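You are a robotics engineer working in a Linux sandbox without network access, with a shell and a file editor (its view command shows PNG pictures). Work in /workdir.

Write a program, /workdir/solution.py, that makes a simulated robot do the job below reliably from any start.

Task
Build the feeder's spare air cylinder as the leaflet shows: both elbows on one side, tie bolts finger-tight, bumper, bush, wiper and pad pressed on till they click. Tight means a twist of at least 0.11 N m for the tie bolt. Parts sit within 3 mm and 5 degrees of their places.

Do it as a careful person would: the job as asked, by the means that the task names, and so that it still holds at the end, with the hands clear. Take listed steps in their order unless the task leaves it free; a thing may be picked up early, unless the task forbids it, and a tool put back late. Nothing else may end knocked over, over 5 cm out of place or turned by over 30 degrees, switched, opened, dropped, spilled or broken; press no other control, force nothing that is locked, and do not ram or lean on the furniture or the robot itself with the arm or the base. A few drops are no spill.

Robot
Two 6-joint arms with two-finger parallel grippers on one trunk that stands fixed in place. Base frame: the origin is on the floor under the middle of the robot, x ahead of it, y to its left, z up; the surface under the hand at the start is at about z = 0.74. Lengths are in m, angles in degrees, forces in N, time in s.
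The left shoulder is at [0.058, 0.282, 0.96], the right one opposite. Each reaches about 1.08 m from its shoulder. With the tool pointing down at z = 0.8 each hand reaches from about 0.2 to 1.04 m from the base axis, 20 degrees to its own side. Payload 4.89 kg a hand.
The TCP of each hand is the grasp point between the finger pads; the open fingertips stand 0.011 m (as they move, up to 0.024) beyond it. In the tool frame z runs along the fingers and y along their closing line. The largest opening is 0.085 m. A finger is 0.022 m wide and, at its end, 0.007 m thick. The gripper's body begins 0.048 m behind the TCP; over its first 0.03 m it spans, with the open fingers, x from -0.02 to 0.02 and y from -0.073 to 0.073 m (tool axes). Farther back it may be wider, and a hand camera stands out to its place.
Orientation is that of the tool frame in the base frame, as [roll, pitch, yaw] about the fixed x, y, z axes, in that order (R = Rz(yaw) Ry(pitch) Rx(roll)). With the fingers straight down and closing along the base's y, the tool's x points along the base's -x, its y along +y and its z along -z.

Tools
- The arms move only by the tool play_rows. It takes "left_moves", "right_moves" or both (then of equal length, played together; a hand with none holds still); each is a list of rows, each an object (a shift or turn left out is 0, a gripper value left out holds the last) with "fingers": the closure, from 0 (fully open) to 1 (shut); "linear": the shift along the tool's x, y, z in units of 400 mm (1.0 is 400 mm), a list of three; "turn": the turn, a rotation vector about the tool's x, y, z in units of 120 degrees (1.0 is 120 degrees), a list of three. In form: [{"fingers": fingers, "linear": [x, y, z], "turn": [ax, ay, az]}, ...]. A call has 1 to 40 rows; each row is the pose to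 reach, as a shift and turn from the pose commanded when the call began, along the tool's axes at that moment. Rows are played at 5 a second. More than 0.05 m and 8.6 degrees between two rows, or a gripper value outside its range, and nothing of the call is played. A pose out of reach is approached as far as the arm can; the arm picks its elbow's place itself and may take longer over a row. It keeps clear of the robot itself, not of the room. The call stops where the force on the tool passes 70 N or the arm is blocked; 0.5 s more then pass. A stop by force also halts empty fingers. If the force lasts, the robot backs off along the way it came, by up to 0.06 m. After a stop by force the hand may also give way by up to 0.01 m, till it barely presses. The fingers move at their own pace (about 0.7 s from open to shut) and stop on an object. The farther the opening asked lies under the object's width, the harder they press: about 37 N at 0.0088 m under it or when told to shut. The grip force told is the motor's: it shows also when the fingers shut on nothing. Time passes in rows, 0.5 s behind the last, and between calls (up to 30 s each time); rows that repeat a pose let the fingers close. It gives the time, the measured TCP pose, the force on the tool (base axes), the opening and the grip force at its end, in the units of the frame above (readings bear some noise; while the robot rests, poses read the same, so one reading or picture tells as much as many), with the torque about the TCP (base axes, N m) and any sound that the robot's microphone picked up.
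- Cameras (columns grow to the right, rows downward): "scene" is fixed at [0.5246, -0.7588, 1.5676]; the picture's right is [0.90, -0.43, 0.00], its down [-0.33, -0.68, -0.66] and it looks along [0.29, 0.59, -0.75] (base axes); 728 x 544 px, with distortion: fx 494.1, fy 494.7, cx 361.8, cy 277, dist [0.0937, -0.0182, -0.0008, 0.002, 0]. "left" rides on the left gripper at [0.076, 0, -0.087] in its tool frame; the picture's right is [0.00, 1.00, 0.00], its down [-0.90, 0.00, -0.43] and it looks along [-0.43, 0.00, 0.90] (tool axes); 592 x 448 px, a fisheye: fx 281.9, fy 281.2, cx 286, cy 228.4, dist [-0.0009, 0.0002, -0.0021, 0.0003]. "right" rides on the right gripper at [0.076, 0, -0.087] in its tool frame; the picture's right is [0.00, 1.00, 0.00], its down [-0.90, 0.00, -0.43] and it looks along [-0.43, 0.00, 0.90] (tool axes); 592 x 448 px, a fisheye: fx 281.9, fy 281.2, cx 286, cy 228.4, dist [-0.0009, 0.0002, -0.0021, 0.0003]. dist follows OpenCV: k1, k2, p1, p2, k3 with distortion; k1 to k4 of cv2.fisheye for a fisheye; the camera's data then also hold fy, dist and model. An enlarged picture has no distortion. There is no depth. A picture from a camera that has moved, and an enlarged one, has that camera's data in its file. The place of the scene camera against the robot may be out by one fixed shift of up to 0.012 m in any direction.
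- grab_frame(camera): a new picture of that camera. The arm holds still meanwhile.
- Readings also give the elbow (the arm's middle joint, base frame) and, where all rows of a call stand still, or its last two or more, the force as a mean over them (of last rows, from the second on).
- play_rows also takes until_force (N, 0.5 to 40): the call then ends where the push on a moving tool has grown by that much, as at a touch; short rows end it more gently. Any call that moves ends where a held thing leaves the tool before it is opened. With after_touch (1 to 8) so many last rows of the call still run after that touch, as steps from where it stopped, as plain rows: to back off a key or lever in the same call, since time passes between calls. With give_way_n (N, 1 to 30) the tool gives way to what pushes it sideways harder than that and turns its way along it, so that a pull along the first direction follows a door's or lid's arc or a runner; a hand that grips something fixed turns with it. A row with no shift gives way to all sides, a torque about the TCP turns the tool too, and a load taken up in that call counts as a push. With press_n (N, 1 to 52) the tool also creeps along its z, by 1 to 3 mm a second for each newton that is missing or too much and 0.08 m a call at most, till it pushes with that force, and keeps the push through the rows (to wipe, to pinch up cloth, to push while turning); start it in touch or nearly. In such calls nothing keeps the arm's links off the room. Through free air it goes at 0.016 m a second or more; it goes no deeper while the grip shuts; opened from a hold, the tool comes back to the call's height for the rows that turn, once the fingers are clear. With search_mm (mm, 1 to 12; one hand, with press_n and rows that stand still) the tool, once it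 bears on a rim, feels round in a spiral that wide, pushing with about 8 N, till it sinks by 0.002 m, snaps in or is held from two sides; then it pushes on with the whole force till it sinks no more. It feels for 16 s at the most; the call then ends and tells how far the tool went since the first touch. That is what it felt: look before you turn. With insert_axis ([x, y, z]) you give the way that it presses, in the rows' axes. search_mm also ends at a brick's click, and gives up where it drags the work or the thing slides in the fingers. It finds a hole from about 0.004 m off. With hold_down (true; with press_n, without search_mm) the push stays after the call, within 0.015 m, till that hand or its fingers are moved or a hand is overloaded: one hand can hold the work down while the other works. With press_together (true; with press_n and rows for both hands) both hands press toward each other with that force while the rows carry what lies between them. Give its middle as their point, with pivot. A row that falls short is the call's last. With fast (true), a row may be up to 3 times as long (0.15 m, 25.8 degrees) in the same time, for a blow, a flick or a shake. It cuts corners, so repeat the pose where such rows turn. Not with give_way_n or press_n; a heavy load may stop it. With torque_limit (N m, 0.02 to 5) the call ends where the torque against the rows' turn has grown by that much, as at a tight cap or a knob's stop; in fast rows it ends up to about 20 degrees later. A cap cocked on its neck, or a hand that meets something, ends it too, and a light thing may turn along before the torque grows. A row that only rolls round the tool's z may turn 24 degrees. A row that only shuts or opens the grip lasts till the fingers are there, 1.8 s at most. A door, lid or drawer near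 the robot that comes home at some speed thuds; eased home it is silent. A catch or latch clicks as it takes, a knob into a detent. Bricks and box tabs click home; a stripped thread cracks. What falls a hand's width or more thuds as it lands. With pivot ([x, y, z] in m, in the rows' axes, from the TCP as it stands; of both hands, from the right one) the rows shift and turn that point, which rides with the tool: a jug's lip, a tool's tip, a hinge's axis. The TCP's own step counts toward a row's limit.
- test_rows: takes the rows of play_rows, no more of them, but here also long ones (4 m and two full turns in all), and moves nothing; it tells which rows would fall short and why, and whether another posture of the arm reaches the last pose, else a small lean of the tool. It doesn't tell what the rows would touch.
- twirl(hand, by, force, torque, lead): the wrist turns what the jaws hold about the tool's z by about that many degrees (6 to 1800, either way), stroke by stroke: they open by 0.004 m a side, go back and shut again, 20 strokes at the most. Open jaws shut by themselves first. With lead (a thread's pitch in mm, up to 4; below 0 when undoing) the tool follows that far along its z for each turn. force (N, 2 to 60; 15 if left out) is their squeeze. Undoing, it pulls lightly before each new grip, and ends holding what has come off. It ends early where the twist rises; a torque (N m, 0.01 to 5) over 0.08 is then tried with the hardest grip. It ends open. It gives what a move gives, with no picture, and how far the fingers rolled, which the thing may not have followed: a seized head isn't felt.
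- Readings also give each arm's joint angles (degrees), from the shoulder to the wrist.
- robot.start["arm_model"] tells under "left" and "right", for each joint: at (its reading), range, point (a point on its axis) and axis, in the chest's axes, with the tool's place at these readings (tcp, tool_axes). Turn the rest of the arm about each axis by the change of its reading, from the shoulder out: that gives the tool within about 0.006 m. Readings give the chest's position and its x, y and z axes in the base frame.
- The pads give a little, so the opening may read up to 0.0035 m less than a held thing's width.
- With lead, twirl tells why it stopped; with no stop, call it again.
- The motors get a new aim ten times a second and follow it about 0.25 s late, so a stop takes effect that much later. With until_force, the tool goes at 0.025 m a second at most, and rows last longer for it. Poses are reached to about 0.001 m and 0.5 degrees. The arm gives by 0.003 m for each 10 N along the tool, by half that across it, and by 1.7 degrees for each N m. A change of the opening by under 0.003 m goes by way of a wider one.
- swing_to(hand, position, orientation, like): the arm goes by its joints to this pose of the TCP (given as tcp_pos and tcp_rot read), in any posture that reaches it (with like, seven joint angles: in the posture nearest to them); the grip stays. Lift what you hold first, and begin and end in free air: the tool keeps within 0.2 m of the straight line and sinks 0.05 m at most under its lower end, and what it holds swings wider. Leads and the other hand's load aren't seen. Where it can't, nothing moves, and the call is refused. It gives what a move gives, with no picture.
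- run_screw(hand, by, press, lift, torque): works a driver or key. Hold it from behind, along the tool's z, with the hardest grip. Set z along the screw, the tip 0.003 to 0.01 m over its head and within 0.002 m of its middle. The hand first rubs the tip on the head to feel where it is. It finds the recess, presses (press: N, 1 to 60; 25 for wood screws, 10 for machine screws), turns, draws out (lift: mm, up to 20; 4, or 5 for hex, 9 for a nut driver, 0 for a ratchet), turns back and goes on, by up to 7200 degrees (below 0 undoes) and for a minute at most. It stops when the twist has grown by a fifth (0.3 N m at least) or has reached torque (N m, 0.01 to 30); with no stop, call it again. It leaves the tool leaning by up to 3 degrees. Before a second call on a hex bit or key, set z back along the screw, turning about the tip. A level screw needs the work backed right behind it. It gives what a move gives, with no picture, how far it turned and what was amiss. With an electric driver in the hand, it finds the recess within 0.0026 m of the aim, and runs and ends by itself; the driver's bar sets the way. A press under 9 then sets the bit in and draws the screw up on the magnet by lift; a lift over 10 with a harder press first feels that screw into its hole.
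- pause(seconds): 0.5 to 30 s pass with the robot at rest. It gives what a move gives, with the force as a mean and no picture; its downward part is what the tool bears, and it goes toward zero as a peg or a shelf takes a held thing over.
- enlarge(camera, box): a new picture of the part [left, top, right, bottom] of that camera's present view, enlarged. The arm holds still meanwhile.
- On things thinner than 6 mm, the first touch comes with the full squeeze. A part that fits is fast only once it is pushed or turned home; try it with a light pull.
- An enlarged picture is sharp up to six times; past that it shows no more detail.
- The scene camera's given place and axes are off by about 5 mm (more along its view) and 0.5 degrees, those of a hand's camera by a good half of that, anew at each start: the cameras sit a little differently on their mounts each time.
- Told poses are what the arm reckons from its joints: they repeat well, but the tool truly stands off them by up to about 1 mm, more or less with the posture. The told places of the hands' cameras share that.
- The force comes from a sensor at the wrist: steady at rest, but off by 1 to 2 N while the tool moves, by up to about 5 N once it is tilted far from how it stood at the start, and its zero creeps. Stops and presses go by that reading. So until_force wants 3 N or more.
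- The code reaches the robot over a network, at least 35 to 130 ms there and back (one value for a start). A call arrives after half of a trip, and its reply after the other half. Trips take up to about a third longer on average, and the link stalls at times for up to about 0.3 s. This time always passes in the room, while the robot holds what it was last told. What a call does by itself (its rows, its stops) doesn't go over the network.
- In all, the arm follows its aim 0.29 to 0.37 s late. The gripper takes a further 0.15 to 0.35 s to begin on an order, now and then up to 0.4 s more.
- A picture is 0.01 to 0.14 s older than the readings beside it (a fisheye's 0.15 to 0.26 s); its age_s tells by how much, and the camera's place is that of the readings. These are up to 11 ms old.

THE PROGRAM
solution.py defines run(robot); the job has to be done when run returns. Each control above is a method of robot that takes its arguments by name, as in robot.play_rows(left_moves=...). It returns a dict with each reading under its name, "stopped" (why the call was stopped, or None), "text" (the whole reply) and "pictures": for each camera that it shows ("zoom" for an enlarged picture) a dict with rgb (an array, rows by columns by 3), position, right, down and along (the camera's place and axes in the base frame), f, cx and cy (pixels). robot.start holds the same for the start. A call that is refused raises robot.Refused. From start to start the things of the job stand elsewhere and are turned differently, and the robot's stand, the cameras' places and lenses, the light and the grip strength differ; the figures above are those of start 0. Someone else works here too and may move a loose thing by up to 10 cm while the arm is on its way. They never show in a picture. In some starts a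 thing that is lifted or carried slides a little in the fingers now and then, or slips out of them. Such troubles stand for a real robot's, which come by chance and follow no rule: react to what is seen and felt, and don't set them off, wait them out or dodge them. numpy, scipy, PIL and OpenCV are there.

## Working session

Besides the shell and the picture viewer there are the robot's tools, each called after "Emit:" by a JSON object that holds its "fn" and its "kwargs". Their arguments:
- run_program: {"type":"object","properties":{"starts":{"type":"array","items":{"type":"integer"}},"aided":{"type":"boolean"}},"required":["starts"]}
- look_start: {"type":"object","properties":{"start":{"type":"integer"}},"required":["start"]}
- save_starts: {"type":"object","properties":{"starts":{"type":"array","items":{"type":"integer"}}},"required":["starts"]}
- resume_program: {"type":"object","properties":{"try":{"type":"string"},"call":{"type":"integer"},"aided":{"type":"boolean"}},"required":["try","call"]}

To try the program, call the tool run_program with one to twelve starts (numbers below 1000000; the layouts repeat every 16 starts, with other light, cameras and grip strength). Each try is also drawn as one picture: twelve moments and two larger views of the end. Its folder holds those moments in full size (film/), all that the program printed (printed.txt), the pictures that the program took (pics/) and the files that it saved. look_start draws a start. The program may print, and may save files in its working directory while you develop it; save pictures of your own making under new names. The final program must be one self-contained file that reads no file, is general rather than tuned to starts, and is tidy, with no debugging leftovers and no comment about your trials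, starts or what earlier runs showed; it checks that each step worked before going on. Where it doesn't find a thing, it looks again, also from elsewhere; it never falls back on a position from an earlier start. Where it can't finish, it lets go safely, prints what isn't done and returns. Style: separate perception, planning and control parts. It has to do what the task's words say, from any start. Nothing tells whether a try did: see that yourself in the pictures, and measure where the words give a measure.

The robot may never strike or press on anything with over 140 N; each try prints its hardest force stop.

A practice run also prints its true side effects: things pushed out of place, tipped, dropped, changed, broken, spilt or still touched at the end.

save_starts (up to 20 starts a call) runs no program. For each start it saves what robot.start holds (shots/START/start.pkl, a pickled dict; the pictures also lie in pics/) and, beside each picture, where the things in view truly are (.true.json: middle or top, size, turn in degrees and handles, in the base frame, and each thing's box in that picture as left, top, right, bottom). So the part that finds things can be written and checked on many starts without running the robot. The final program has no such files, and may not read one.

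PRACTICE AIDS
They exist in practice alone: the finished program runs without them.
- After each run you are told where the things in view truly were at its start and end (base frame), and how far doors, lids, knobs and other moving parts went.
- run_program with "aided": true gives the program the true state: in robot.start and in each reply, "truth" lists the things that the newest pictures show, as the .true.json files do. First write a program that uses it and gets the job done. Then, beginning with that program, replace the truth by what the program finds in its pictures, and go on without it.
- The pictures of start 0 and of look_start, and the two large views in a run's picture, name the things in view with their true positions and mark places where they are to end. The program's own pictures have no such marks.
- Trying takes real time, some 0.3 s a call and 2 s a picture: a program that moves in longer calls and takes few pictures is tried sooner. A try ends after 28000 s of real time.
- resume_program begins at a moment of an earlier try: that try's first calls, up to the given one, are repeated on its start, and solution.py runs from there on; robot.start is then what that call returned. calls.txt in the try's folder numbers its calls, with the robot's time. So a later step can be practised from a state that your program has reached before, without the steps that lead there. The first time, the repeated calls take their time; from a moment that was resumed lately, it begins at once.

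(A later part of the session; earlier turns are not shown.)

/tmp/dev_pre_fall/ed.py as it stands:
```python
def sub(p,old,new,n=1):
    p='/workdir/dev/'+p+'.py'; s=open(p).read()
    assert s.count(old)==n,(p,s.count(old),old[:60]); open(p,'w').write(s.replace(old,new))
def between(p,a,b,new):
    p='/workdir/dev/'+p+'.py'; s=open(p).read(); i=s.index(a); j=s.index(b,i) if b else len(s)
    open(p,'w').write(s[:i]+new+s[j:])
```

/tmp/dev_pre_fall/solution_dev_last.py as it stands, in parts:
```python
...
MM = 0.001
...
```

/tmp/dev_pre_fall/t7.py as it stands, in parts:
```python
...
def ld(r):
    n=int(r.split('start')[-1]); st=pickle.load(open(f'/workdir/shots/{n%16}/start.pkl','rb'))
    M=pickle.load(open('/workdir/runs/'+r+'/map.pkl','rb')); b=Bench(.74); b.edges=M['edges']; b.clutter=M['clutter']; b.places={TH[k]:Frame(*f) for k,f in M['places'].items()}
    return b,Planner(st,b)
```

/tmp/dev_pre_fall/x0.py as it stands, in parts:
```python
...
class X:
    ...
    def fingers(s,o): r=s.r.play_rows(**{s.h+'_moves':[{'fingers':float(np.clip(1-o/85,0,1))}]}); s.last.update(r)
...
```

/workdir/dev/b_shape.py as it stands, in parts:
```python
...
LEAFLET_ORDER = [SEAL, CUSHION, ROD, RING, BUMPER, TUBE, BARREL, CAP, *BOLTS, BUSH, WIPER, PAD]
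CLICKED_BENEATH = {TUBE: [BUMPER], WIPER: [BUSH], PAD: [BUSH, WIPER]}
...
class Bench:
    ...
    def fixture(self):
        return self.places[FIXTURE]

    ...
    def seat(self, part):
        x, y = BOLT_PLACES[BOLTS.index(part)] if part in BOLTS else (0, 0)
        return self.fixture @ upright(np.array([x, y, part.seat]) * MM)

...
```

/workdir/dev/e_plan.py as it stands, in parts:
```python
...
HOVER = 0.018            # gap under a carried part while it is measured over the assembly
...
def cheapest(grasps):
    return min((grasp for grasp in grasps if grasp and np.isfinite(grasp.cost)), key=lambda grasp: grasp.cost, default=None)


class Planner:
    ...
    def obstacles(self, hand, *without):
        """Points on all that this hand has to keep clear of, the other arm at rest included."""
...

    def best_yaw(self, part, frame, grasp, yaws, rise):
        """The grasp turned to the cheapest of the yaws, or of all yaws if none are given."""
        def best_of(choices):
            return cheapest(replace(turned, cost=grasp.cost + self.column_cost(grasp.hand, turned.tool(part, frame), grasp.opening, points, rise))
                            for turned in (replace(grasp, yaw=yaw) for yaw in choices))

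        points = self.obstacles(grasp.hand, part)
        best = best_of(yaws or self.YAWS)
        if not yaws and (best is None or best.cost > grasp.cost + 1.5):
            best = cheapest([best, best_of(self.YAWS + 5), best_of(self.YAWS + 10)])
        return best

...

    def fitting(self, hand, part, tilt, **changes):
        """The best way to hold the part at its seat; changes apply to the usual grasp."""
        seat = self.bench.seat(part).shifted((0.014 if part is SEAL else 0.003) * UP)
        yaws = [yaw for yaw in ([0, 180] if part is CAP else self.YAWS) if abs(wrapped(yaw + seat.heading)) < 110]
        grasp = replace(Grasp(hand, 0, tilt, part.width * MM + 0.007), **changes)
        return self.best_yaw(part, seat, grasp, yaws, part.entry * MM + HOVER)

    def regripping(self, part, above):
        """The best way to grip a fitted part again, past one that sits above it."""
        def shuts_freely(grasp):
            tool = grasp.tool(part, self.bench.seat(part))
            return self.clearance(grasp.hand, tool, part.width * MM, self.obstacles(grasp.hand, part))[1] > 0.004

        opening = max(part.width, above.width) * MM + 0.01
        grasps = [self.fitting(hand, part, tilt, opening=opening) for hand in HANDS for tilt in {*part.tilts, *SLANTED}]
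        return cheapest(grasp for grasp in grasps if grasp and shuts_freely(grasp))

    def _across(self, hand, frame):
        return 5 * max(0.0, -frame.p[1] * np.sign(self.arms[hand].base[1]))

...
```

```bash
cd /workdir; cat dev/d1_top.py dev/d2_eyes.py
```

```text
class TopView:
    """Wide pictures laid over one another on level planes; columns run along x and rows along y."""

    CELL = 2 * MM
    CORNER = np.array([0.27, -0.76])
    SIZE = (496, 784)

    def __init__(self, views, height):
        self.views, self.height = views, height
        self.masks = [self._open_part(view) for view in views]
        self.bare = np.max([likeness(self._lay(view.hues, pixels), "teal") * (weight > 0.1)
                            for view, pixels, weight in self._planes(0.0)], axis=0) > 0.5

    @staticmethod
    def _open_part(view):
        mask = view.within(np.dstack(np.meshgrid(*map(np.arange, view.size)))).astype(np.uint8)
        gripper, tool = view.gripper
        for box in gripper.boxes:
            corners = view.project(tool.to_world(box_surface(box, 0.01)))
            cv2.fillConvexPoly(mask, cv2.convexHull(corners.astype(np.int32)), 0)
        return cv2.erode(mask, np.ones((7, 7), np.uint8)).astype(np.float32)

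    @staticmethod
    def _lay(image, pixels):
        return cv2.remap(image, pixels, None, cv2.INTER_LINEAR)

    def place(self, column, row, rise=0.0):
        x, y = self.CORNER[0] + self.CELL * column, self.CORNER[1] + self.CELL * row
        return np.stack([x, y, 0 * x + self.height + rise], -1)

    def _planes(self, rise):
        """For each view: where the cells of a plane lie in it, and how well it sees them."""
        coarse = self.place(*np.meshgrid(*(np.arange(3.5, size, 8) for size in self.SIZE)), rise)
        for view, mask in zip(self.views, self.masks):
            pixels = cv2.resize(view.project(coarse).astype(np.float32), self.SIZE)
            steepness = cv2.resize(unit(view.frame.p - coarse)[..., 2].astype(np.float32) ** 5, self.SIZE)
            yield view, pixels, self._lay(mask, pixels) * steepness

    def layers(self, rise, colour):
        """The colour's likeness and the edge field on a plane, as means over the views."""
        total, weights = 0, 0.02
        for view, pixels, weight in self._planes(rise):
            layers = [self._lay(likeness(view.hues, colour), pixels), edge_field(self._lay(view.tones, pixels), 3)]
            total, weights = total + np.dstack(layers) * weight[..., None], weights + weight
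        return cv2.split(total / weights[..., None])

    def _stencils(self, face, heading):
        half = int(face.size * MM / self.CELL) + 6
        fine = np.arange(-3 * half - 1, 3 * half + 2) * self.CELL / MM / 3
        x, y = np.einsum("ji,jkl->ikl", about_z(heading)[:2, :2], np.meshgrid(fine, fine))
        cover = cv2.resize(face.covers(x, y).astype(np.float32), (2 * half + 1,) * 2, interpolation=cv2.INTER_AREA)
        beside = cv2.dilate(cover, np.ones((9, 9))) - cv2.dilate(cover, np.ones((3, 3)))
        gy, gx = np.gradient(cv2.GaussianBlur(cover, (0, 0), 0.6))
        slope = np.hypot(gx, gy) + 1e-6
        return (cover / cover.sum() - 0.5 * beside / beside.sum(),
                (gx * gx - gy * gy) / slope / slope.sum(), 2 * gx * gy / slope / slope.sum())

    def candidates(self, face, foot, area):
        """The likeliest frames, with their scores, of a thing with that face whose foot is that high."""
        layers = self.layers(foot + face.height * MM, face.colour)
        best, headings = np.zeros_like(layers[0]), np.zeros_like(layers[0])
        for heading in face.headings:
            colour, cosine, sine = (cv2.filter2D(layer, -1, stencil)
                                    for layer, stencil in zip(layers, self._stencils(face, heading)))
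            score = np.maximum(colour, 0) * (cosine + sine) * area
            headings[score > best] = heading
            best = np.maximum(best, score)
        return [(score, upright(self.place(column, row, foot), headings[row, column]))
                for score, row, column in peaks(best, 0.4 * best.max())[:4]]


def peaks(scores, least=0.0):
    """The peaks of a picture of scores as (score, row, column), highest first."""
    rows, columns = np.nonzero((scores == cv2.dilate(scores, np.ones((21, 21)))) & (scores > max(least, 0.08)))
    return sorted(zip(scores[rows, columns], rows, columns), reverse=True)


def disc(diameter):
    cells = int(diameter / TopView.CELL) | 1
    return cv2.getStructuringElement(cv2.MORPH_ELLIPSE, (cells, cells))


class Survey:
    """Finds the things on the bench in a set of wide pictures, and enters them in its map."""

    def __init__(self, views, bench):
        self.views, self.bench = views, bench
        self.top = TopView(views, bench.height)
        self.cells = self.top.place(*np.meshgrid(*map(np.arange, TopView.SIZE)))

    def _views_of(self, frame):
        steepest = sorted(self.views, key=lambda view: -unit(view.frame.p - frame.p)[2])
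        return steepest[:2] + [view for view in steepest[2:] if unit(view.frame.p - frame.p)[2] > 0.7]

    def _under(self, thing, frame, margin):
        cover = np.zeros(self.cells.shape[:2], np.uint8)
        skin = (frame.to_world(thing.shape.skin)[:, :2] - TopView.CORNER) / TopView.CELL
        cv2.fillConvexPoly(cover, cv2.convexHull(skin.round().astype(np.int32)), 1)
        return cv2.dilate(cover, disc(2 * margin)) > 0

    def _turned_to_elbow(self, thing, frame):
        views, turns = self._views_of(frame), (0, 180) if thing is FIXTURE else (0, 90, 180, 270)
        return max((frame @ upright([0, 0, 0], turn) for turn in turns),
                   key=lambda turned: sum(view.elbow_contrast(thing, turned) for view in views))

    def _options(self, thing, foot, area):
        """Where the thing may stand, as (quality, thing, frame)."""
        for score, frame in self.top.candidates(thing.face, foot * MM, area):
            if thing in (FIXTURE, CAP):
                frame = self._turned_to_elbow(thing, frame)
            sighting = measure(self._views_of(frame), thing.shape, [frame], STANDING, 0)
            if sighting.support > 0.33 and score * sighting.support > 0.075:
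                yield score * sighting.support, thing, sighting.frame

    def _taken(self, thing, frame):
        """Whether something else is known to stand there."""
        for other, place in self.bench.places.items():
            if abs(place.p[2] - frame.p[2]) < 4 * MM:
                for face, offset in ((other.face, place.to_local(frame.p)), (thing.face, frame.to_local(place.p))):
                    if replace(face, inner=0).covers(*offset[:2] / MM):
                        return True
        return False

    def _enter(self, options):
        for _, thing, frame in sorted(options, key=lambda option: -option[0]):
            if thing not in self.bench.places and not self._taken(thing, frame):
                self.bench.places[thing] = frame

    def _enter_bolts(self):
        wanted = [bolt for bolt in BOLTS if bolt not in self.bench.places]
        holder, sightings = self.bench.places[HOLDER], []
        for along in HOLDER_HOLES:
            hole = upright(holder.to_world(np.array([along, 0, BOLTS[0].foot]) * MM))
            sighting = measure(self._views_of(hole), BOLT_SHAPE, [hole], LEANING, 0.006, [(HOLDER.shape, holder)])
            head = sighting.frame.to_world(BOLTS[0].face.points())
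            shares = [share for share in (view.colour_share(head, "teal") for view in self._views_of(hole)) if share is not None]
            if sighting.support > 0.4 and shares and np.mean(shares) < 0.5 and sighting.frame.lean < 6:
                sightings.append(sighting)
        sightings = sorted(sightings, key=lambda sighting: -sighting.support)[:len(wanted)]
        for bolt, sighting in zip(wanted, sorted(sightings, key=lambda sighting: -sighting.frame.p[1])):
            self.bench.places[bolt] = sighting.frame

    def _blocked(self):
        """The cells that are not bare bench, and those of them that belong to something bulky."""
        blocked = cv2.morphologyEx((~self.top.bare).astype(np.uint8), cv2.MORPH_OPEN, disc(0.008))
        blocked = cv2.morphologyEx(blocked, cv2.MORPH_CLOSE, disc(0.02))
        blocked[self._under(FIXTURE, self.bench.fixture, 0.01)] = 0
        return blocked, cv2.morphologyEx(blocked, cv2.MORPH_OPEN, disc(0.125))

    def enter_surroundings(self):
        """The bench's edges, and points on the bulky things: the leaflet slopes back, the rest is upright."""
        blocked, bulky = self._blocked()
        columns, rows = (np.nonzero(self.top.bare.sum(axis) > 100)[0][[0, -1]] for axis in (0, 1))
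        self.bench.edges = self.top.place(columns, rows)[:, :2].T
        clutter = cv2.dilate(bulky, disc(0.06)) & blocked
        for thing, frame in self.bench.places.items():
            clutter[self._under(thing, frame, 0.012) & (bulky == 0)] = 0
        clutter = cv2.dilate(cv2.morphologyEx(clutter, cv2.MORPH_OPEN, disc(0.02)), disc(0.012))
        depth = cv2.distanceTransform(clutter, cv2.DIST_L2, 3) * TopView.CELL
        white = cv2.blur((self.top.layers(0.0, "grey")[0] - 0.4) * clutter, (45, 45)) > 0
        heights = np.where(white, np.minimum(0.008 + 2 * TopView.CELL * np.cumsum(clutter, axis=1), 0.275), 0.15)
        chosen = np.zeros_like(white)
        chosen[rows[0] + 12:rows[1] - 12:5, columns[0]:columns[1] - 12:5] = True
        chosen &= (clutter > 0) & (depth < 0.16) & (self.cells[..., 0] > self.bench.fixture.p[0])
        rim = chosen & (depth < 0.013)
        self.bench.clutter = np.vstack([self.cells[chosen] + heights[chosen, None] * UP] + [
            self.cells[rim & (heights > rise)] + rise * UP for rise in np.arange(0.005, 0.275, 0.015)])

    def enter_all(self):
        """Looks for every thing that has no place in the map yet."""
        if FIXTURE not in self.bench.places:
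            self._enter(self._options(FIXTURE, 0, 1))
            if FIXTURE not in self.bench.places:
                return
        _, bulky = self._blocked()
        for things in (RACKS, LEAFLET_ORDER):
            wanted = [thing for thing in things if thing not in self.bench.places and thing not in BOLTS]
            self._enter(option for thing in wanted for foot in {thing.foot, 0}
                        for option in self._options(thing, foot, 1 - bulky))
        if HOLDER in self.bench.places:
            self._enter_bolts()
        self.enter_surroundings()

    def new_patches(self, earlier, part):
        """The places that show the part's colour and did not in an earlier survey, clearest first."""
        rise, blur = part.shape.radius, 0.4 * part.shape.bulk / TopView.CELL
        now, then = (cv2.GaussianBlur(survey.top.layers(rise, part.face.colour)[0], (0, 0), blur) for survey in (self, earlier))
        scores = (now - cv2.dilate(then, disc(0.01))) * (0.6 + 0.4 * cv2.blur(earlier.top.bare * 1.0, (9, 9)))
        scores *= in_boxes(self.cells[..., :2], [self.bench.edges + [0.015, -0.015]])
        for thing, frame in self.bench.places.items():
            if isinstance(thing, Part) and thing is not part:
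                scores[self._under(thing, frame, 0.012 if thing in self.bench.fitted else 0.002)] = 0
        return [self.top.place(column, row, rise) for _, row, column in peaks(scores)[:6]]

    def refine(self):
        """Measures the loose things again, as after the cameras have been calibrated."""
        for thing in self.bench.loose():
            frame = self.bench.places[thing]
            spread = LEANING if thing in BOLTS else STANDING
            sighting = measure(self._views_of(frame), thing.shape, [frame], spread, 0.008, self.bench.bodies(thing))
            if sighting.support > 0.45:
                self.bench.places[thing] = sighting.frame


def leanings(frame, *angles):
    """The frame, then the same tipped all ways by each of the angles."""
    return [frame] + [frame.swung(frame.p, about_z(heading)[:, 0], angle)
                      for angle in angles for heading in range(0, 360, 90 if angle < 15 else 30)]


class Eyes:
    """Takes pictures with the hand cameras and measures things in them."""

    def __init__(self, robot, bench):
        self.robot, self.bench = robot, bench
        self.mounts = {hand: np.zeros(6) for hand in HANDS}
        self.teals = {hand: [] for hand in HANDS}

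    def _view(self, arm, picture):
        frame = Frame(arm.tool.to_world(CAMERA_PLACE), told_frame(picture).R).nudged(self.mounts[arm.hand])
        view = View(picture, arm.hand, frame, (Gripper(arm.opening, 0.7 * MM), arm.tool))
        if view.model == "fisheye":
            self.teals[arm.hand].append(view.bench_colour(self.bench.height))
        view.balance(np.median(self.teals[arm.hand], axis=0))
        return view

    def wide(self, arm):
        arm.wait()
        return self._view(arm, self.robot.grab_frame(camera=arm.hand)["pictures"][arm.hand])

    def close_up(self, arm, shape, frame, margin, heights=(-1, 1)):
        """An enlarged picture of the shape between two heights, with a margin round it."""
        arm.wait()
        look = unit(CAMERA_LOOK)
        mount = Frame(CAMERA_PLACE, np.array([[0, 1, 0], np.cross(look, [0, 1, 0]), look]).T)
        camera = Camera(self.robot.start["pictures"][arm.hand], arm.tool @ mount.nudged(self.mounts[arm.hand]))
        skin = shape.skin[(shape.skin[:, 2] >= heights[0]) & (shape.skin[:, 2] <= heights[1])]
        points = frame.to_world(skin[::3])[:, None] + margin * np.vstack([np.eye(3), -np.eye(3)])
        pixels = np.clip(camera.project(points.reshape(-1, 3)), 0, camera.size)
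        half = np.clip(np.ptp(pixels, axis=0).max() / 2, camera.size[0] / 12, camera.size[1] / 2)
        middle = np.clip((pixels.min(0) + pixels.max(0)) / 2, half, camera.size - half)
        box = [int(round(edge)) for edge in np.r_[middle - half, middle + half]]
        return self._view(arm, self.robot.enlarge(camera=arm.hand, box=box)["pictures"]["zoom"])

    def calibrate(self, hand, views):
        """Finds how the camera sits on its mount, and the fixture, from views all round the fixture."""
        def fixture(values):
            return self.bench.fixture.nudged(np.r_[values[:3], 0, 0, values[3]])

        def frames_of(values):
            return [view.frame @ view.frame.nudged(values[4:]).inverse() @ fixture(values) for view in views]

        spread = [0.01, 0.01, 0.0002, 0.03] + [0.003] * 3 + [0.003] * 3
        values, support = None, 0.0
        for reach in (0.016, 0.004, 0.001):
            values, support, _ = fit_edges(views, FIXTURE.shape, frames_of, spread, reach, self.bench.bodies(FIXTURE), values)
        self.mounts[hand] = self.mounts[hand] + values[4:]
        return Sighting(fixture(values), support)

    def missing(self, view):
        """The loose things in whose places on the map the view shows bare bench."""
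        gone = []
        for thing in self.bench.loose():
            frame = self.bench.places[thing]
            if thing not in BOLTS and unit(view.frame.p - frame.p)[2] > 0.7 and frame.lean < 4:
                bare = view.colour_share(frame.to_world(thing.face.points()), "teal", self.bench.bodies(thing))
                if (bare or 0.0) > (0.2 if thing in RACKS else 0.65):
                    gone.append(thing)
        return gone

    def _doubted(self, view, part, sighting):
        """The sighting, with no support left if the part's colour is not there, however lit."""
        points = sighting.frame.to_world(part.face.points())
        share = view.colour_share(points, part.face.colour, self.bench.bodies(part), (0.5, 0.5, 1 if part.face.colour == "black" else 6))
        return sighting if share is None or share > 0.1 else Sighting(sighting.frame, 0.0)

    def standing(self, arm, part):
        """Measures a part near where the map has it."""
        frame, others = self.bench.places[part], self.bench.bodies(part)
        view = self.close_up(arm, part.shape, frame, 0.012)
        if frame.lean > TOPPLED:
            return measure([view], part.shape, [frame], UPRIGHT if frame.lean > OVERTURNED else LYING, 0.008, others)
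        foot = min(self.bench.height + np.array([0, part.foot, part.seat]) * MM, key=lambda z: abs(z - frame.p[2]))
        if abs(foot - frame.p[2]) > 3 * MM and frame.lean < 4 and not self.bench.threaded(part, frame):
            foot = frame.p[2]
        level = upright(np.r_[frame.to_world(part.face.height * MM * UP)[:2], foot], frame.heading)
        if part in BOLTS:
            best = measure([view], part.shape, [frame, level], LEANING, 0.008, others)
        else:
            best = measure([view], part.shape, [level], UPRIGHT, 0.01, others)
        if best.support < 0.7 or frame.lean > 4 or abs(foot - frame.p[2]) > 3 * MM:
            best = best.unless_beaten(measure([view], part.shape, leanings(frame, 8, 22), ANYHOW, 0.008, others))
        return self._doubted(view, part, best)

    def around(self, arm, part, spot):
        """An enlarged picture that shows the part, however it lies, if it is near the spot."""
        ball = block_shape(*[2 * part.shape.bulk / MM] * 3)
        return self.close_up(arm, ball, upright(spot - part.shape.bulk * UP), 0.012 + 0.3 * part.shape.height)

    def in_hand(self, arm):
        """Measures the held part, which may have slid or swung in the fingers; gives the view of its foot too."""
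        part, held, tool = arm.part, arm.held, arm.tool
        grip = part.grip * MM + arm.grasp.offset[2]
        ends = [(grip - 0.01, grip + 0.03), (0, 0.026)] if part.slender else [(-1, 1)]
        views = [self.close_up(arm, part.shape, held, 0.012, heights) for heights in ends]
        pivot, step = held.to_world(grip * UP), min(6.0, np.degrees(0.004 / max(grip, MM)))
        slides = np.arange(0, min(part.shape.height - grip + 0.002, 0.025), 0.006)
        slips = sorted(((slide, k) for slide in slides for k in range(-6, 7)), key=lambda slip: slip[0] / 0.006 + abs(slip[1]))
        guesses = [held.swung(pivot, tool.R[:, 1], k * step).shifted(-slide * UP) for slide, k in slips]
        best = measure(views, part.shape, guesses, GRIPPED, 0.004, self.bench.bodies())
        sight, rise = best.frame.p - views[0].frame.p, best.frame.p[2] - held.p[2]
        if abs(rise / unit(sight)[2]) < 1.5 * MM:
            best.frame = best.frame.shifted(-sight * rise / sight[2])
        return best, views[-1]

    def bolt_hole(self, arm, view):
        """How far the cap's hole for the held bolt lies beside the bolt's seat."""
        cap, seat = self.bench.seat(CAP), self.bench.seat(arm.part)
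        others = self.bench.bodies(CAP) + [(BOLT_SHAPE, arm.held)]
        sighting = measure([view], CAP.shape, [cap], UPRIGHT, 0.003, others)
        return (sighting.frame.to_world(cap.to_local(seat.p)) - seat.p) * [1, 1, 0] * (sighting.support > 0.6)

    def at_seat(self, arm, part):
        """Measures a part that has been let go on the assembly."""
        seat, others = self.bench.seat(part), self.bench.bodies(part)
        view = self.close_up(arm, part.shape, seat, 0.015)
        best = measure([view], part.shape, [seat], SEATED, 0.002, others)
        if best.support < 0.75 or not self.bench.seated(part, best.frame):
            angle = min(10.0, np.degrees(0.005 / part.shape.height))
            best = best.unless_beaten(measure([view], part.shape, leanings(seat.shifted(0.005 * UP), angle), ANYHOW, 0.008, others))
        return self._doubted(view, part, best)
```

```bash
cd /workdir; for f in rec.py spy.py x3.py mkres.py f5.py t6.py t7.py mc.py ed.py nt.sh tr.sh; do echo "#### $f"; cat dev/$f; done
```

```text
#### rec.py


import pickle, base64, traceback, time
np.set_printoptions(precision=2, suppress=True, linewidth=200)
class Rec:
    """dev wrapper: logs calls and pictures"""
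    def __init__(s, robot):
        s._r = robot; s.start = robot.start; s.Refused = robot.Refused; s.last = dict(robot.start); s.n = 0; s.pics = []; s.f = open('trace.txt', 'w'); s.truth = {}
    def __getattr__(s, name):
        def f(**k):
            s.n += 1
            r = getattr(s._r, name)(**k)
            s.last.update(r)
            h = k.get('hand') or ('left' if 'left_moves' in k else 'right' if 'right_moves' in k else None)
            opt = {a: b for a, b in k.items() if not a.endswith('_moves') and a != 'insert_axis'}
            extra = [x for x in r['text'].split('\n') if not x.startswith(('left_', 'right_', 'chest', 't:', 'left joints', 'right joints'))]
            line = f"{s.n} {name} {opt}"
            if h:
                rows = k.get(h + '_moves', [])
                line += f" {h[0]} n={len(rows)} t={r['t']} {r[h+'_tcp_pos']} {r[h+'_tcp_rot']} F{r[h+'_force']} T{r[h+'_torque']} o={r[h+'_opening']} g={r[h+'_finger_force']}"
            s.f.write(line + ' ' + ' | '.join(extra) + '\n'); s.f.flush()
            for c, p in (r.get('pictures') or {}).items():
                q = dict(p); q['jpg'] = cv2.imencode('.png', np.ascontiguousarray(q.pop('rgb')))[1]
                s.pics.append(dict(q, n=s.n, cam=k.get('camera'), truth=r.get('truth'), readings={a: b for a, b in s.last.items() if a.startswith(('left_', 'right_'))}))
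            return r
        return f
    def note(s, *a):
        t = ' '.join(str(x) for x in a); s.f.write(f'## [{s.n}] ' + t + '\n'); s.f.flush()
    def save(s):
        pickle.dump(s.pics, open('log.pkl', 'wb'))
def rel(a, b):
    d = b.inverse() @ a
    return f"d={d.p*1000} r={Rotation.from_matrix(d.R).as_rotvec(degrees=True)}"
#### spy.py


# ---- dev logging
def _spy():
    global run
    real_run = run
    R = []
    def note(*a): R[0].note(*a)
    def wrap(cls, name, after):
        f = getattr(cls, name)
        def g(s, *a, **k):
            pre = after(s, None, None, *a) if after.__name__.startswith('pre_') else None
            r = f(s, *a, **k)
            after(s, pre if pre is not None else True, r, *a)
            return r
        setattr(cls, name, g)
    def tr(name):
        return [(t['centre'], t['foot_top_z'][0], t['tilt']) for t in R[0].last.get('truth') or [] if t['name'] in name and 'bolt' not in name]
    def snap(s, kind, arm, part=None):
        b = s.bench
        R[0].pics[-1].setdefault('ctx', dict(kind=kind, part=part and part.name, mounts={h: m.copy() for h, m in s.mounts.items()}, places={t.name: (f.p, f.R) for t, f in b.places.items()}, fitted=[p.name for p in b.fitted], hold=arm and arm.part and (arm.hold.p, arm.hold.R)))
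    def standing(s, pre, r, arm, part): snap(s, 'standing', arm, part); note(' seen', part.name, arm.hand[0], tool_angles(arm.tool.R).round(), rel(r.frame, s.bench.places[part]), round(r.support, 2), *tr(part.name))
    def in_hand(s, pre, r, arm): snap(s, 'in_hand', arm, arm.part); note(' hand', tool_angles(arm.tool.R).round(), rel(r[0].frame, arm.held), round(r[0].support, 2), round(r[0].detail, 2))
    def at_seat(s, pre, r, arm, part): snap(s, 'at_seat', arm, part); note(' placed', rel(r.frame, s.bench.seat(part)), round(r.support, 2), 'clicks', arm.ears.balance, *tr(part.name))
    def hole(s, pre, r, arm, view): note(' hole', r * 1000)
    def calib(s, pre, r, hand, views): note('calib', hand, len(views), s.mounts[hand] * 1000, r.frame.p * 1000, round(r.frame.heading, 2), round(r.support, 2))
    def missing(s, pre, r, view):
        snap(s, 'missing', None)
        if r: note(' GONE', [(t.name, [view.colour_share(s.bench.places[t].to_world(t.face.points()), c, s.bench.bodies(t)) for c in (t.face.colour, 'teal')]) for t in r])
    def peck(s, pre, r, seat, offset, a, b): note('  peck', offset[:2] * 1000, rel(s.held, seat), s.reading('force'), s.ears.balance)
    def pre_tighten(s, pre, r, bolt, seat, grasp):
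        if pre is None: return R[0].n
        note(' tighten', bolt.name, grasp.hand[0], r, 'calls', R[0].n - pre)
    def pre_survey(s, pre, r):
        if pre is None: return dict(s.bench.places)
        b = s.bench
        note('survey', 'missing', [t.name for t in (FIXTURE, *RACKS, *LEAFLET_ORDER) if t not in b.places], 'changed', [(t.name, f.p.round(3).tolist()) for t, f in b.places.items() if pre and (t not in pre or np.linalg.norm(pre[t].p - f.p) > 0.006)])
        pickle.dump(dict(edges=b.edges, clutter=b.clutter, places={t.name: (f.p, f.R) for t, f in b.places.items()}), open('map.pkl' if s.surveys == 1 else f'map{s.surveys}.pkl', 'wb'))
    for cls, name, f in ((Eyes, 'standing', standing), (Eyes, 'in_hand', in_hand), (Eyes, 'at_seat', at_seat), (Eyes, 'bolt_hole', hole), (Eyes, 'calibrate', calib), (Eyes, 'missing', missing), (Hand, 'peck', peck), (Hand, 'tighten', pre_tighten), (Job, 'survey', pre_survey)): wrap(cls, name, f)
    def run(robot):
        import builtins
        globals()['print'] = lambda *a: (builtins.print(f'[{R[0].n}]', *a), note('PRINT', *a))
        R.append(Rec(robot)); t0 = time.time()
        try: real_run(R[0])
        except Exception: print(traceback.format_exc())
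        R[0].grab_frame(camera='scene'); R[0].save(); print('calls', R[0].n, 'real', round(time.time() - t0), 'cpu', round(time.process_time()))
_spy()
#### x3.py


def _build(s):
    s.prepare()
    R = s.hands['left'].robot
    rng = np.random.default_rng(int(abs(s.bench.fixture.p[0]) * 1e8))
    parts = [BOLTS[0], BOLTS[1], TUBE, BUSH, PAD, CUSHION, [RING, BUMPER, WIPER][rng.integers(3)], [ROD, BARREL, CAP, ROD][rng.integers(4)]]
    dropped = []
    for part in parts:
        try:
            s.free_hands()
            arm, seat = s.fetch(part)
            goal = arm.model.within_reach(arm.carrying(seat.shifted((part.entry * MM + HOVER) * UP)), 0.004)
            path = s.planner.route(arm.hand, arm.aim, goal, arm.opening, (part.shape, arm.hold))
            first = min(k for k, p in enumerate(path) if np.linalg.norm((p.p - arm.aim.p)[:2]) > 0.01)
            k = int(rng.integers(max(first - 1, 1), max(len(path) - 2, first + 1)))
            path = path + path[-1:] * 3
            arm.play(path[:k])
            tip = rng.uniform(-7, 7) * (rng.random() < 0.6)
            poses = [p.swung(p.p, p.R[:, 1], tip * (i + 1)) for i, p in enumerate(path[k:k + 3])]
            steps = [arm.aim.inverse() @ p for p in poses]
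            rows = [dict(linear=(q.p / 0.4).tolist(), turn=(Rotation.from_matrix(q.R).as_rotvec(degrees=True) / 120).tolist(), fingers=float(max(0, 1 - (arm.opening + 0.012) / 0.085))) for q in steps]
            arm.part = None
            arm.call('play_rows', **{arm.hand + '_moves': rows}, fast=True); arm.aim = arm.tool
            R.note('DROP', part.name, arm.tool.p); dropped.append(part)
        except Trouble as t: print('skip', t)
    s.free_hands()
    n0 = len(R.pics); s.survey()
    T = {}
    for l in R.pics[n0:]:
        for t in l['truth']: T[(t['name'], round(t['centre'][0], 2), round(t['centre'][1], 2)) if t['name'] == 'tie bolt' else t['name']] = t
    for t in T.values():
        part = next((p for p in LEAFLET_ORDER if p.name.startswith(t['name']) or t['name'] in p.name), None)
        if part is None or not (t['tilt'] > 6 or (part in dropped and part not in BOLTS)): continue
        print(t['name'], t['centre'], t['tilt'])
        c = np.array(t['centre'])
        try:
            arm = s.use('left' if c[1] > 0 else 'right')
            size = max(part.shape.height, 2 * part.shape.span) * 1000
            for pose in list(s.planner.viewpoints(arm.hand, c)):
                arm.travel(pose)
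                s.eyes.close_up(arm, ring_shape(2, size / 2, min(size, 50)), upright(c - min(size, 50) / 2 * MM * UP), 0.015)
                b = s.bench
                R.pics[-1]['ctx'] = dict(kind='examine', part=part.name, true=t, mounts={h: m.copy() for h, m in s.eyes.mounts.items()}, places={t.name: (f.p, f.R) for t, f in b.places.items()}, fitted=[])
        except Trouble as e: print('skip', e)
Job.build = _build
_run = run
def run(robot):
    job = Job(robot); job.build()
#### mkres.py
# mkres.py RUN CTXCALL [extra.py...]: solution that resumes with the map of that picture
import sys,os,base64
args=sys.argv[1:]
exec(open('/workdir/dev/t9.py').read())
L=load(args[0]); n=min(k for k in L if k>=int(args[1]) and 'ctx' in L[k]); c=L[n]['ctx']
M=pickle.load(open(glob.glob(f'/workdir/runs/{args[0]}*/map.pkl')[0],'rb'))
teals={h:[viewof(x,c['mounts'])[0].bench_colour(.74).tolist() for x in [x for x in L.values() if x.get('model')=='fisheye' and x['cam']==h][:6]] for h in HANDS}
pics={h:{k:v for k,v in [x for x in L.values() if x.get('model')=='fisheye' and x['cam']==h][0].items() if k in ('f','fy','cx','cy','model','dist')} for h in HANDS}
S=dict(mounts={h:m.tolist() for h,m in c['mounts'].items()},places={k:(p.tolist(),R.tolist()) for k,(p,R) in c['places'].items()},fitted=c['fitted'],edges=M['edges'].tolist(),clutter=M['clutter'].round(3).tolist(),teals=teals,pics=json.loads(json.dumps(pics,default=lambda a:np.array(a).tolist())))
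open('/workdir/dev/res_state.py','w').write(f'''

STATE={S!r}
TH={{t.name:t for t in (FIXTURE,*RACKS,*LEAFLET_ORDER)}}
def _prepare(s):
    b=s.bench; b.edges=np.array(STATE['edges']); b.clutter=np.array(STATE['clutter']); b.places={{TH[k]:Frame(np.array(p),np.array(R)) for k,(p,R) in STATE['places'].items()}}
    b.fitted={{TH[k] for k in STATE['fitted']}}; s.eyes.mounts={{h:np.array(m) for h,m in STATE['mounts'].items()}}; s.eyes.teals={{h:[np.array(t,np.float32) for t in v] for h,v in STATE['teals'].items()}}; s.surveys=1
    s.eyes.robot.start['pictures']={{h:dict(p,rgb=np.zeros((448,592,3))) for h,p in STATE['pics'].items()}}
    extra(s)
def extra(s): pass
Job.prepare=_prepare
_fit,_tighten=Job.fit,Job.tighten
Job.fit=lambda s,p: None if p in s.bench.fitted else _fit(s,p)
Job.tighten=lambda s,p: None if 'tie bolt 4' in STATE['fitted'] else _tighten(s,p)
''')
print('ctx',n,c['kind'],c['part'],len(c['fitted']))
os.system('/workdir/dev/mk.sh rec.py res_state.py '+' '.join(args[2:])+' spy.py')
#### f5.py
# planner on random fallen poses
exec(open('/workdir/dev/t7.py').read())
rng=np.random.default_rng(int(sys.argv[1])); T=time.time(); runs=sorted(r.split('/')[-1] for r in glob.glob('/workdir/runs/039_*'))
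CASES=[(BOLTS[0],88),(BOLTS[1],88),(BOLTS[2],88),(BOLTS[3],88),(ROD,96),(TUBE,90),(BARREL,90),(CUSHION,90),(BUSH,79),(BUSH,180),(PAD,90),(PAD,180),(PAD,56),(CAP,180),(WIPER,90),(RING,0),(BUMPER,0)]
from collections import defaultdict
S=defaultdict(list)
while time.time()-T<float(sys.argv[2]):
  for part,lean in CASES:
    r=runs[rng.integers(len(runs))]; b,P=ld(r)
    for p in LEAFLET_ORDER[:LEAFLET_ORDER.index(part)]: b.places[p]=b.seat(p); b.fitted.add(p)
    tree=cKDTree(b.points(part)[:,:2])
    while 1:
        f=resting(part,np.array([rng.uniform(.45,1.03),rng.uniform(-.5,.45),.74]),rng.uniform(0,360),lean)
        if tree.query(f.to_world(part.shape.skin)[:,:2])[0].min()>.005: break
    t0=time.time(); path=''; p0=f.p
    for k in range(5):
        b.places[part]=f
        c,take,fit=P.transfer(part,f)
        if take: path+='ok'; break
        d=P.detour(part,f)
        if not d: path+=f'FAIL({r[-2:]} {p0[0]:.2f},{p0[1]:.2f})'; break
        f=d[1] if d[1].lean<3 or part is CAP else downhill(d[1]); path+=f'{f.lean:.0f}>'
    S[part.name,lean].append(path+(f'[{time.time()-t0:.0f}s]' if time.time()-t0>8 else ''))
for k,v in S.items(): print(k,' '.join(v))
#### t6.py
exec(open('/workdir/dev/lib.py').read())
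TH={t.name:t for t in (FIXTURE,*RACKS,*LEAFLET_ORDER)}
pat=sys.argv[2] if len(sys.argv)>2 else '027_*'
for r in sorted(glob.glob('/workdir/runs/'+pat))[int(sys.argv[1])::2]:
    n=int(r.split('start')[-1]); st=pickle.load(open(f'/workdir/shots/{n%16}/start.pkl','rb'))
    M=pickle.load(open(r+'/map.pkl','rb')); b=Bench(.74); b.edges=M['edges']; b.clutter=M['clutter']; b.places={TH[k]:Frame(*f) for k,f in M['places'].items()}
    P=Planner(st,b); out=[]; t0=time.time()
    out.append('views '+str([len(list(P.viewpoints(h,b.fixture.p+.04*UP))) for h in HANDS]))
    for part in LEAFLET_ORDER:
        nm=part.name.split()[-1]
        if part is SEAL:
            g=P.prising(b.places[SEAL]); out.append(f'prise {g.yaw} {g.tilt} {g.cost:.1f}'); b.places[SEAL]=prised(b.places[SEAL],g.yaw,np.sign(g.tilt))
        f=b.places[part]; c,t,q=P.transfer(part,f)
        if not t or c>6:
            d=P.detour(part,f); out.append(f'{nm.upper()} {c:.1f} DETOUR '+(f'{d[0].hand[0]} t{d[0].tilt} c{d[0].cost:.1f} {d[1].p[:2].round(2)}' if d else 'NONE'))
            if d: f=b.places[part]=d[1]; c,t,q=P.transfer(part,f)
        if t:
            tool=t.tool(part,f); hold=tool.inverse()@f
            r1=P.route(t.hand,P.lookout(t.hand,*f.p[:2]),P.arms[t.hand].within_reach(tool.shifted((part.shape.height-part.grip*MM+.03)*UP)),t.opening)
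            del b.places[part]
            r2=P.route(t.hand,tool.shifted(lift_for(part)*UP),q.tool(part,b.seat(part).shifted((part.entry*MM+HOVER)*UP)),part.width*MM,(part.shape,hold))
            out.append(f'{nm} {t.hand[0]}{t.tilt} {t.cost:.1f}/{q.cost:.1f}'+('' if r1 else ' NOROUTE1')+('' if r2 else ' NOROUTE2'))
        b.places[part]=b.seat(part); b.fitted.add(part)
        if part is BOLTS[3]: out.append('turn '+' '.join(f'{g.hand[0]}{g.cost:.1f}' if g else 'NONE' for g in [P.turning(x) for x in BOLTS]))
    print(n,round(time.time()-t0),'; '.join(out))
#### t7.py
exec(open('/workdir/dev/lib.py').read())
TH={t.name:t for t in (FIXTURE,*RACKS,*LEAFLET_ORDER)}
def ld(r):
    n=int(r.split('start')[-1]); st=pickle.load(open(f'/workdir/shots/{n%16}/start.pkl','rb'))
    M=pickle.load(open('/workdir/runs/'+r+'/map.pkl','rb')); b=Bench(.74); b.edges=M['edges']; b.clutter=M['clutter']; b.places={TH[k]:Frame(*f) for k,f in M['places'].items()}
    return b,Planner(st,b)
#### mc.py
import sys
args=sys.argv[1:]
exec(open('/workdir/dev/t7.py').read())
runs=[f'034_start{k}' for k in (32,33,34,35,36,37,39,40,41,42,47)]+['027_start22','028_start27','028_start28','028_start29','027_start30']
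rng=np.random.default_rng(int(args[0])); t0=time.time(); N=0
while time.time()-t0<float(args[1]):
    r=runs[rng.integers(len(runs))]; b,P=ld(r)
    cands=[CUSHION,ROD,TUBE,BARREL,CAP,CAP,BUSH,PAD]; part=cands[rng.integers(len(cands))]
    for p in LEAFLET_ORDER[:LEAFLET_ORDER.index(part)]: b.places[p]=b.seat(p); b.fitted.add(p)
    f0=b.places[part]; tree=cKDTree(b.points(part)[:,:2])
    for _ in range(100):
        f=upright(f0.p+rng.uniform(.04,.1)*about_z(rng.uniform(0,360))[:,0],f0.heading+rng.uniform(-20,20))
        if tree.query(f.to_world(part.shape.skin)[:,:2])[0].min()>0.012 and f.p[0]>b.edges[0,0]+.04 and b.edges[1,0]+.04<f.p[1]<b.edges[1,1]-.04: break
    b.places[part]=f; N+=1
    c,t,q=P.transfer(part,f)
    if not t:
        d=P.detour(part,f)
        print(N,r,part.name,f.p[:2].round(3),round(f.heading),'gap',round(tree.query(f.to_world(part.shape.skin)[:,:2])[0].min()*1000),'DETOUR' if d else 'FAIL',flush=True)
print('total',N)
#### ed.py
def sub(p,old,new,n=1):
    p='/workdir/dev/'+p+'.py'; s=open(p).read()
    assert s.count(old)==n,(p,s.count(old),old[:60]); open(p,'w').write(s.replace(old,new))
def between(p,a,b,new):
    p='/workdir/dev/'+p+'.py'; s=open(p).read(); i=s.index(a); j=s.index(b,i) if b else len(s)
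    open(p,'w').write(s[:i]+new+s[j:])
#### nt.sh
#!/bin/bash
# nt.sh run from to  : notes only
grep '^## ' /workdir/runs/$1*/trace.txt | awk -v a=$2 -v b=$3 '{n=substr($2,2,length($2)-2)+0} n>=a && n<=b' | sed -e 's/^## //; s/  */ /g; s/\[ /[/g; s/ \]/]/g; s/\([0-9]\.[0-9]\)[0-9]\([] ]\)\(.*\] [01]\.[0-9]\)/\1\2\3/g' | cut -c1-${4:-200}
#### tr.sh
#!/bin/bash
# tr.sh run from to
awk -v a=$2 -v b=$3 '/^[0-9]/{n=$1} n>=a && n<=b' /workdir/runs/$1*/trace.txt | grep -v '^[0-9]* pause\|^[0-9]* enlarge' | sed -e 's/play_rows //; s/{} //; s/the force on the tool changed by as much as was asked/FORCE/; s/; the commanded pose now lies on the row.s line, as far along as the tool got//; s/; the commanded pose is now the measured one/ (sync)/; s/ (left hand)//; s/ (right hand)//; s/until_force/uf/' | cut -c1-${4:-400}
```

```bash
cd /workdir; export OMP_NUM_THREADS=1; cat > /tmp/e.py <<'EOF'
exec(open('/workdir/dev/ed.py').read())
sub('e_plan','''    def best_yaw(self, part, frame, grasp, yaws, rise):
        """The grasp turned to the cheapest of the yaws, or of all yaws if none are given."""''','''    def best_yaw(self, part, frame, grasp, yaws, rise, *without):
        """The grasp turned to the cheapest of the yaws, or of all yaws if none are given."""''')
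sub('e_plan','''        points = self.obstacles(grasp.hand, part)
        best = best_of(''','''        points = self.obstacles(grasp.hand, part, *without)
        best = best_of(''')
sub('e_plan','def fitting(self, hand, part, tilt, **changes):','def fitting(self, hand, part, tilt, *without, **changes):')
sub('e_plan','yaws, part.entry * MM + HOVER)','yaws, part.entry * MM + HOVER, *without)')
between('e_plan','    def regripping(','    def _across(','''    def regripping(self, part, above):
        """The best way to grip a fitted part again, with the one above it passing between the fingers."""
        opening = max(part.width, above.width) * MM + 0.008
        grasps = [self.fitting(hand, part, tilt, above, opening=opening, cost=0.4 * rank)
                  for hand in HANDS for rank, tilt in enumerate(part.tilts)]
        return cheapest(grasps)

''')
EOF
python3 /tmp/e.py; cat dev/lib.py; cat > /tmp/t.py <<'EOF'
exec(open('/workdir/dev/t7.py').read())
for r in sorted(r.split('/')[-1] for r in glob.glob('/workdir/runs/039_*')):
    out=[]
    for above,bs in CLICKED_BENEATH.items():
        b,P=ld(r)
        for p in LEAFLET_ORDER[:LEAFLET_ORDER.index(above)+1]: b.places[p]=b.seat(p); b.fitted.add(p)
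        for p in bs:
            g=P.regripping(p,above); out.append(g and f'{g.hand[0]} y{g.yaw} t{g.tilt} {g.cost:.1f}')
    print(r,b.fixture.p.round(2),out)
EOF
python3 /tmp/t.py; grep -c pop runs/03[49]_*/trace.txt | grep -v ':0'
```

```text
import pickle,sys,glob,json,time
for f in 'a_model b_shape d_fit d1_top d2_eyes e_plan f_ctrl g_job rec dbg'.split(): exec(open(f'/workdir/dev/{f}.py').read())
def load(run):
    return {l['n']:l for l in pickle.load(open(glob.glob(f'/workdir/runs/{run}*/log.pkl')[0],'rb'))}
def toolof(l,h): return Frame(np.array(l['readings'][h+'_tcp_pos']),Rotation.from_euler('xyz',l['readings'][h+'_tcp_rot'],degrees=True).as_matrix())
def viewof(l,mounts):
    p=dict(l,rgb=cv2.imdecode(l['jpg'],1)); h=l['cam']; tool=toolof(l,h)
    fr=Frame(tool.to_world(CAMERA_PLACE),told_frame(p).R).nudged(mounts[h])
    return View(p,h,fr,(Gripper(l['readings'][h+'_opening'],0.7*MM),tool)),tool
Z6={h:np.zeros(6) for h in HANDS}
def truths(L):
    T={}
    for l in L.values():
        for t in l.get('truth') or []: T[(t['name'],round(t['centre'][1],2) if t['name']=='tie bolt' else 0)]=t
    out={}; k=0
    for (n,_),t in T.items():
        c=np.array(t['centre']); c[2]=t['foot_top_z'][0]
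        if n=='tie bolt': k+=1; n=f'tie bolt {k}'
        out[n]=(upright(c,t['yaw']+90)@upright([0.0145,0,0]) if n=='front cap' else upright(c,t['yaw']),t)
    return out
039_start44 [ 0.77 -0.04  0.74] ['r y15 t45 0.3', 'r y0 t0 0.9', 'r y0 t0 0.4', 'r y0 t0 0.1']
039_start45 [0.62 0.06 0.74] ['l y-15 t45 0.3', 'l y0 t0 0.9', 'l y0 t0 0.4', 'l y0 t0 0.1']
039_start46 [0.77 0.06 0.74] ['l y-15 t45 0.3', 'l y0 t0 0.9', 'l y0 t0 0.4', 'l y0 t0 0.1']
039_start48 [ 0.77 -0.04  0.74] ['r y15 t45 0.3', 'r y0 t0 0.9', 'r y0 t0 0.4', 'r y0 t0 0.1']
039_start49 [0.78 0.06 0.74] ['l y-15 t45 0.3', 'l y0 t0 0.9', 'l y0 t0 0.4', 'l y0 t0 0.1']
039_start50 [0.68 0.06 0.74] ['l y-15 t45 0.3', 'l y0 t0 0.9', 'l y0 t0 0.4', 'l y0 t0 0.1']
039_start54 [ 0.68 -0.04  0.74] ['r y15 t45 0.3', 'r y0 t0 0.9', 'r y0 t0 0.4', 'r y0 t0 0.1']
039_start55 [ 0.83 -0.04  0.74] ['r y15 t45 0.3', 'r y0 t15 2.0', 'r y0 t15 1.4', 'r y0 t15 0.6']
039_start57 [0.77 0.01 0.74] ['l y-15 t45 0.3', 'l y0 t0 0.9', 'l y0 t0 0.4', 'l y0 t0 0.1']
039_start58 [ 0.72 -0.04  0.74] ['r y15 t45 0.3', 'r y0 t0 0.9', 'r y0 t0 0.4', 'r y0 t0 0.1']
039_start63 [ 0.82 -0.04  0.74] ['r y15 t45 0.3', 'r y0 t15 2.0', 'r y0 t15 1.4', 'r y0 t15 0.6']
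039_start75 [ 0.62 -0.05  0.74] ['l y-15 t45 0.3', 'r y0 t0 0.9', 'r y0 t0 0.4', 'r y0 t0 0.1']
runs/034_start32/trace.txt:3
runs/034_start34/trace.txt:1
runs/034_start41/trace.txt:1
runs/034_start42/trace.txt:1
runs/039_start45/trace.txt:1
runs/039_start46/trace.txt:1
runs/039_start48/trace.txt:3
runs/039_start75/trace.txt:1
```

```bash
cd /workdir; for r in 039_start45 039_start46 039_start48 039_start75; do echo == $r; grep -n 'pop\|snap' runs/$r/trace.txt | sed -e 's/ t=[0-9.]*//; s/ T\[[^]]*\]//; s/the force on the tool changed by as much as was asked/FORCE/; s/; the commanded pose now lies on the row.s line, as far along as the tool got//; s/play_rows//' | cut -d: -f2- | cut -c1-330; done
```

```text
== 039_start45
207  {'until_force': 11} l n=15 [0.6163, 0.063, 0.8476] [-177.0, 45.2, 167.3] F[0.2, -2.2, -0.7] o=0.04 g=19.7 heard: snap | stopped in row 15 (left hand): FORCE
973  {'until_force': 11} r n=14 [0.6249, 0.0607, 0.957] [179.7, 0.4, -180.0] F[0.0, 0.7, -0.1] o=0.0296 g=20.4 heard: snap | stopped in row 14 (right hand): FORCE
994  {'until_force': 11} l n=14 [0.6241, 0.0603, 0.9637] [-179.8, -0.4, -179.9] F[-1.2, -0.4, 1.0] o=0.028 g=32.8 heard: snap | stopped in row 14 (left hand): FORCE
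995  {} l n=1 [0.624, 0.0603, 0.9637] [-179.8, -0.5, -179.9] F[-0.9, -0.3, 0.6] o=0.0371 g=0.1 heard: pop
1008  {'until_force': 4.5} l n=14 [0.6239, 0.0599, 0.9727] [-179.9, -0.2, -179.9] F[-1.3, -0.3, 0.4] o=0.02 g=0.0 heard: snap | stopped in row 9 (left hand): FORCE
1028  {'until_force': 11} r n=14 [0.6251, 0.0608, 1.0012] [-179.7, 13.6, -149.8] F[0.1, 0.1, 0.6] o=0.0397 g=20.2 heard: snap | stopped in row 14 (right hand): FORCE
== 039_start46
193  {'until_force': 11} l n=15 [0.7671, 0.0621, 0.8483] [180.0, 45.0, 164.7] F[1.7, 0.2, 0.1] o=0.0387 g=20.0 heard: snap | stopped in row 14 (left hand): FORCE
1072  {'until_force': 11} l n=14 [0.7746, 0.0607, 0.9563] [-179.9, 0.2, 179.8] F[-3.4, 2.3, 1.1] o=0.0293 g=21.0 heard: snap | stopped in row 13 (left hand): FORCE
1091  {'press_n': 10} l n=6 [0.7754, 0.06, 0.9929] [179.9, -0.5, 179.8] F[-0.1, 0.7, -0.1] o=0.028 g=21.0 heard: pop
1093  {'until_force': 11} l n=15 [0.7751, 0.06, 0.9653] [179.9, -0.5, 179.8] F[0.3, 1.4, 0.5] o=0.028 g=20.5 heard: snap | stopped in row 15 (left hand): FORCE
1100  {} l n=1 [0.7747, 0.0607, 0.9568] [-179.9, 0.1, 179.8] F[-0.1, 3.0, 0.5] o=0.0293 g=21.4 heard: snap
1121  {'until_force': 11} r n=14 [0.7744, 0.0603, 1.0029] [-179.8, 15.0, -150.2] F[-0.9, -0.6, 0.5] o=0.0395 g=20.9 heard: snap | stopped in row 14 (right hand): FORCE
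== 039_start48
196  {'until_force': 11} l n=15 [0.7667, -0.0377, 0.8482] [-179.3, 45.5, 165.6] F[0.4, -0.9, 2.3] o=0.0392 g=32.7 heard: snap | stopped in row 15 (left hand): FORCE
999  {'until_force': 11} r n=14 [0.7747, -0.0397, 0.956] [-179.8, 0.4, -179.8] F[-0.1, 1.2, 1.0] o=0.029 g=33.0 heard: snap | stopped in row 14 (right hand): FORCE
1020  {'until_force': 11} l n=14 [0.7749, -0.0397, 0.9658] [-179.7, 0.0, 179.9] F[0.7, 0.5, 0.7] o=0.028 g=32.8 heard: snap, pop | stopped in row 14 (left hand): FORCE
1029  {'until_force': 11} l n=12 [0.7737, -0.0395, 0.9591] [179.9, 15.0, -179.7] F[0.5, 0.5, 0.7] o=0.029 g=32.4 heard: snap | stopped in row 10 (left hand): FORCE
1085  {'press_n': 10} r n=6 [0.7741, -0.0397, 1.0015] [-179.8, 15.0, -165.0] F[-4.6, 0.8, 2.1] o=0.0399 g=32.8 heard: snap
1086  {'until_force': 7} r n=1 [0.7743, -0.0395, 1.0016] [-179.8, 14.8, -165.0] F[-4.4, -1.1, -3.6] o=0.0399 g=32.8 heard: pop
1165  {'press_n': 26} r n=10 [0.7757, -0.0408, 1.0124] [-179.5, 0.7, -165.2] F[-1.7, -2.4, 25.6] o=0.0269 g=3.1 heard: pop
== 039_start75
176  {'until_force': 11} l n=14 [0.6173, -0.0376, 0.8473] [178.4, 45.3, 164.0] F[1.4, 0.8, 0.5] o=0.0393 g=19.6 heard: snap | stopped in row 14 (left hand): FORCE
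926  {'until_force': 11} r n=14 [0.6236, -0.0394, 0.9567] [-179.7, 0.3, -180.0] F[-0.7, 0.6, 1.7] o=0.0283 g=22.8 heard: snap | stopped in row 14 (right hand): FORCE
949  {'until_force': 11} l n=14 [0.6244, -0.0383, 0.9656] [-179.3, -0.3, -179.6] F[0.2, 3.7, 0.8] o=0.0288 g=19.6 heard: snap | stopped in row 13 (left hand): FORCE
950  {} l n=1 [0.6245, -0.0402, 0.9654] [-179.3, -0.3, -179.6] F[0.6, 0.1, -0.4] o=0.0372 g=0.1 heard: pop
956  {} l n=1 [0.6253, -0.0388, 0.9565] [179.8, 0.1, -179.9] F[-0.1, 4.8, 0.8] o=0.0288 g=36.6 heard: snap
979  {'until_force': 11} r n=14 [0.6252, -0.0398, 0.9981] [179.9, 0.5, -164.9] F[0.1, 0.8, 1.4] o=0.0397 g=19.0 heard: snap | stopped in row 14 (right hand): FORCE
```

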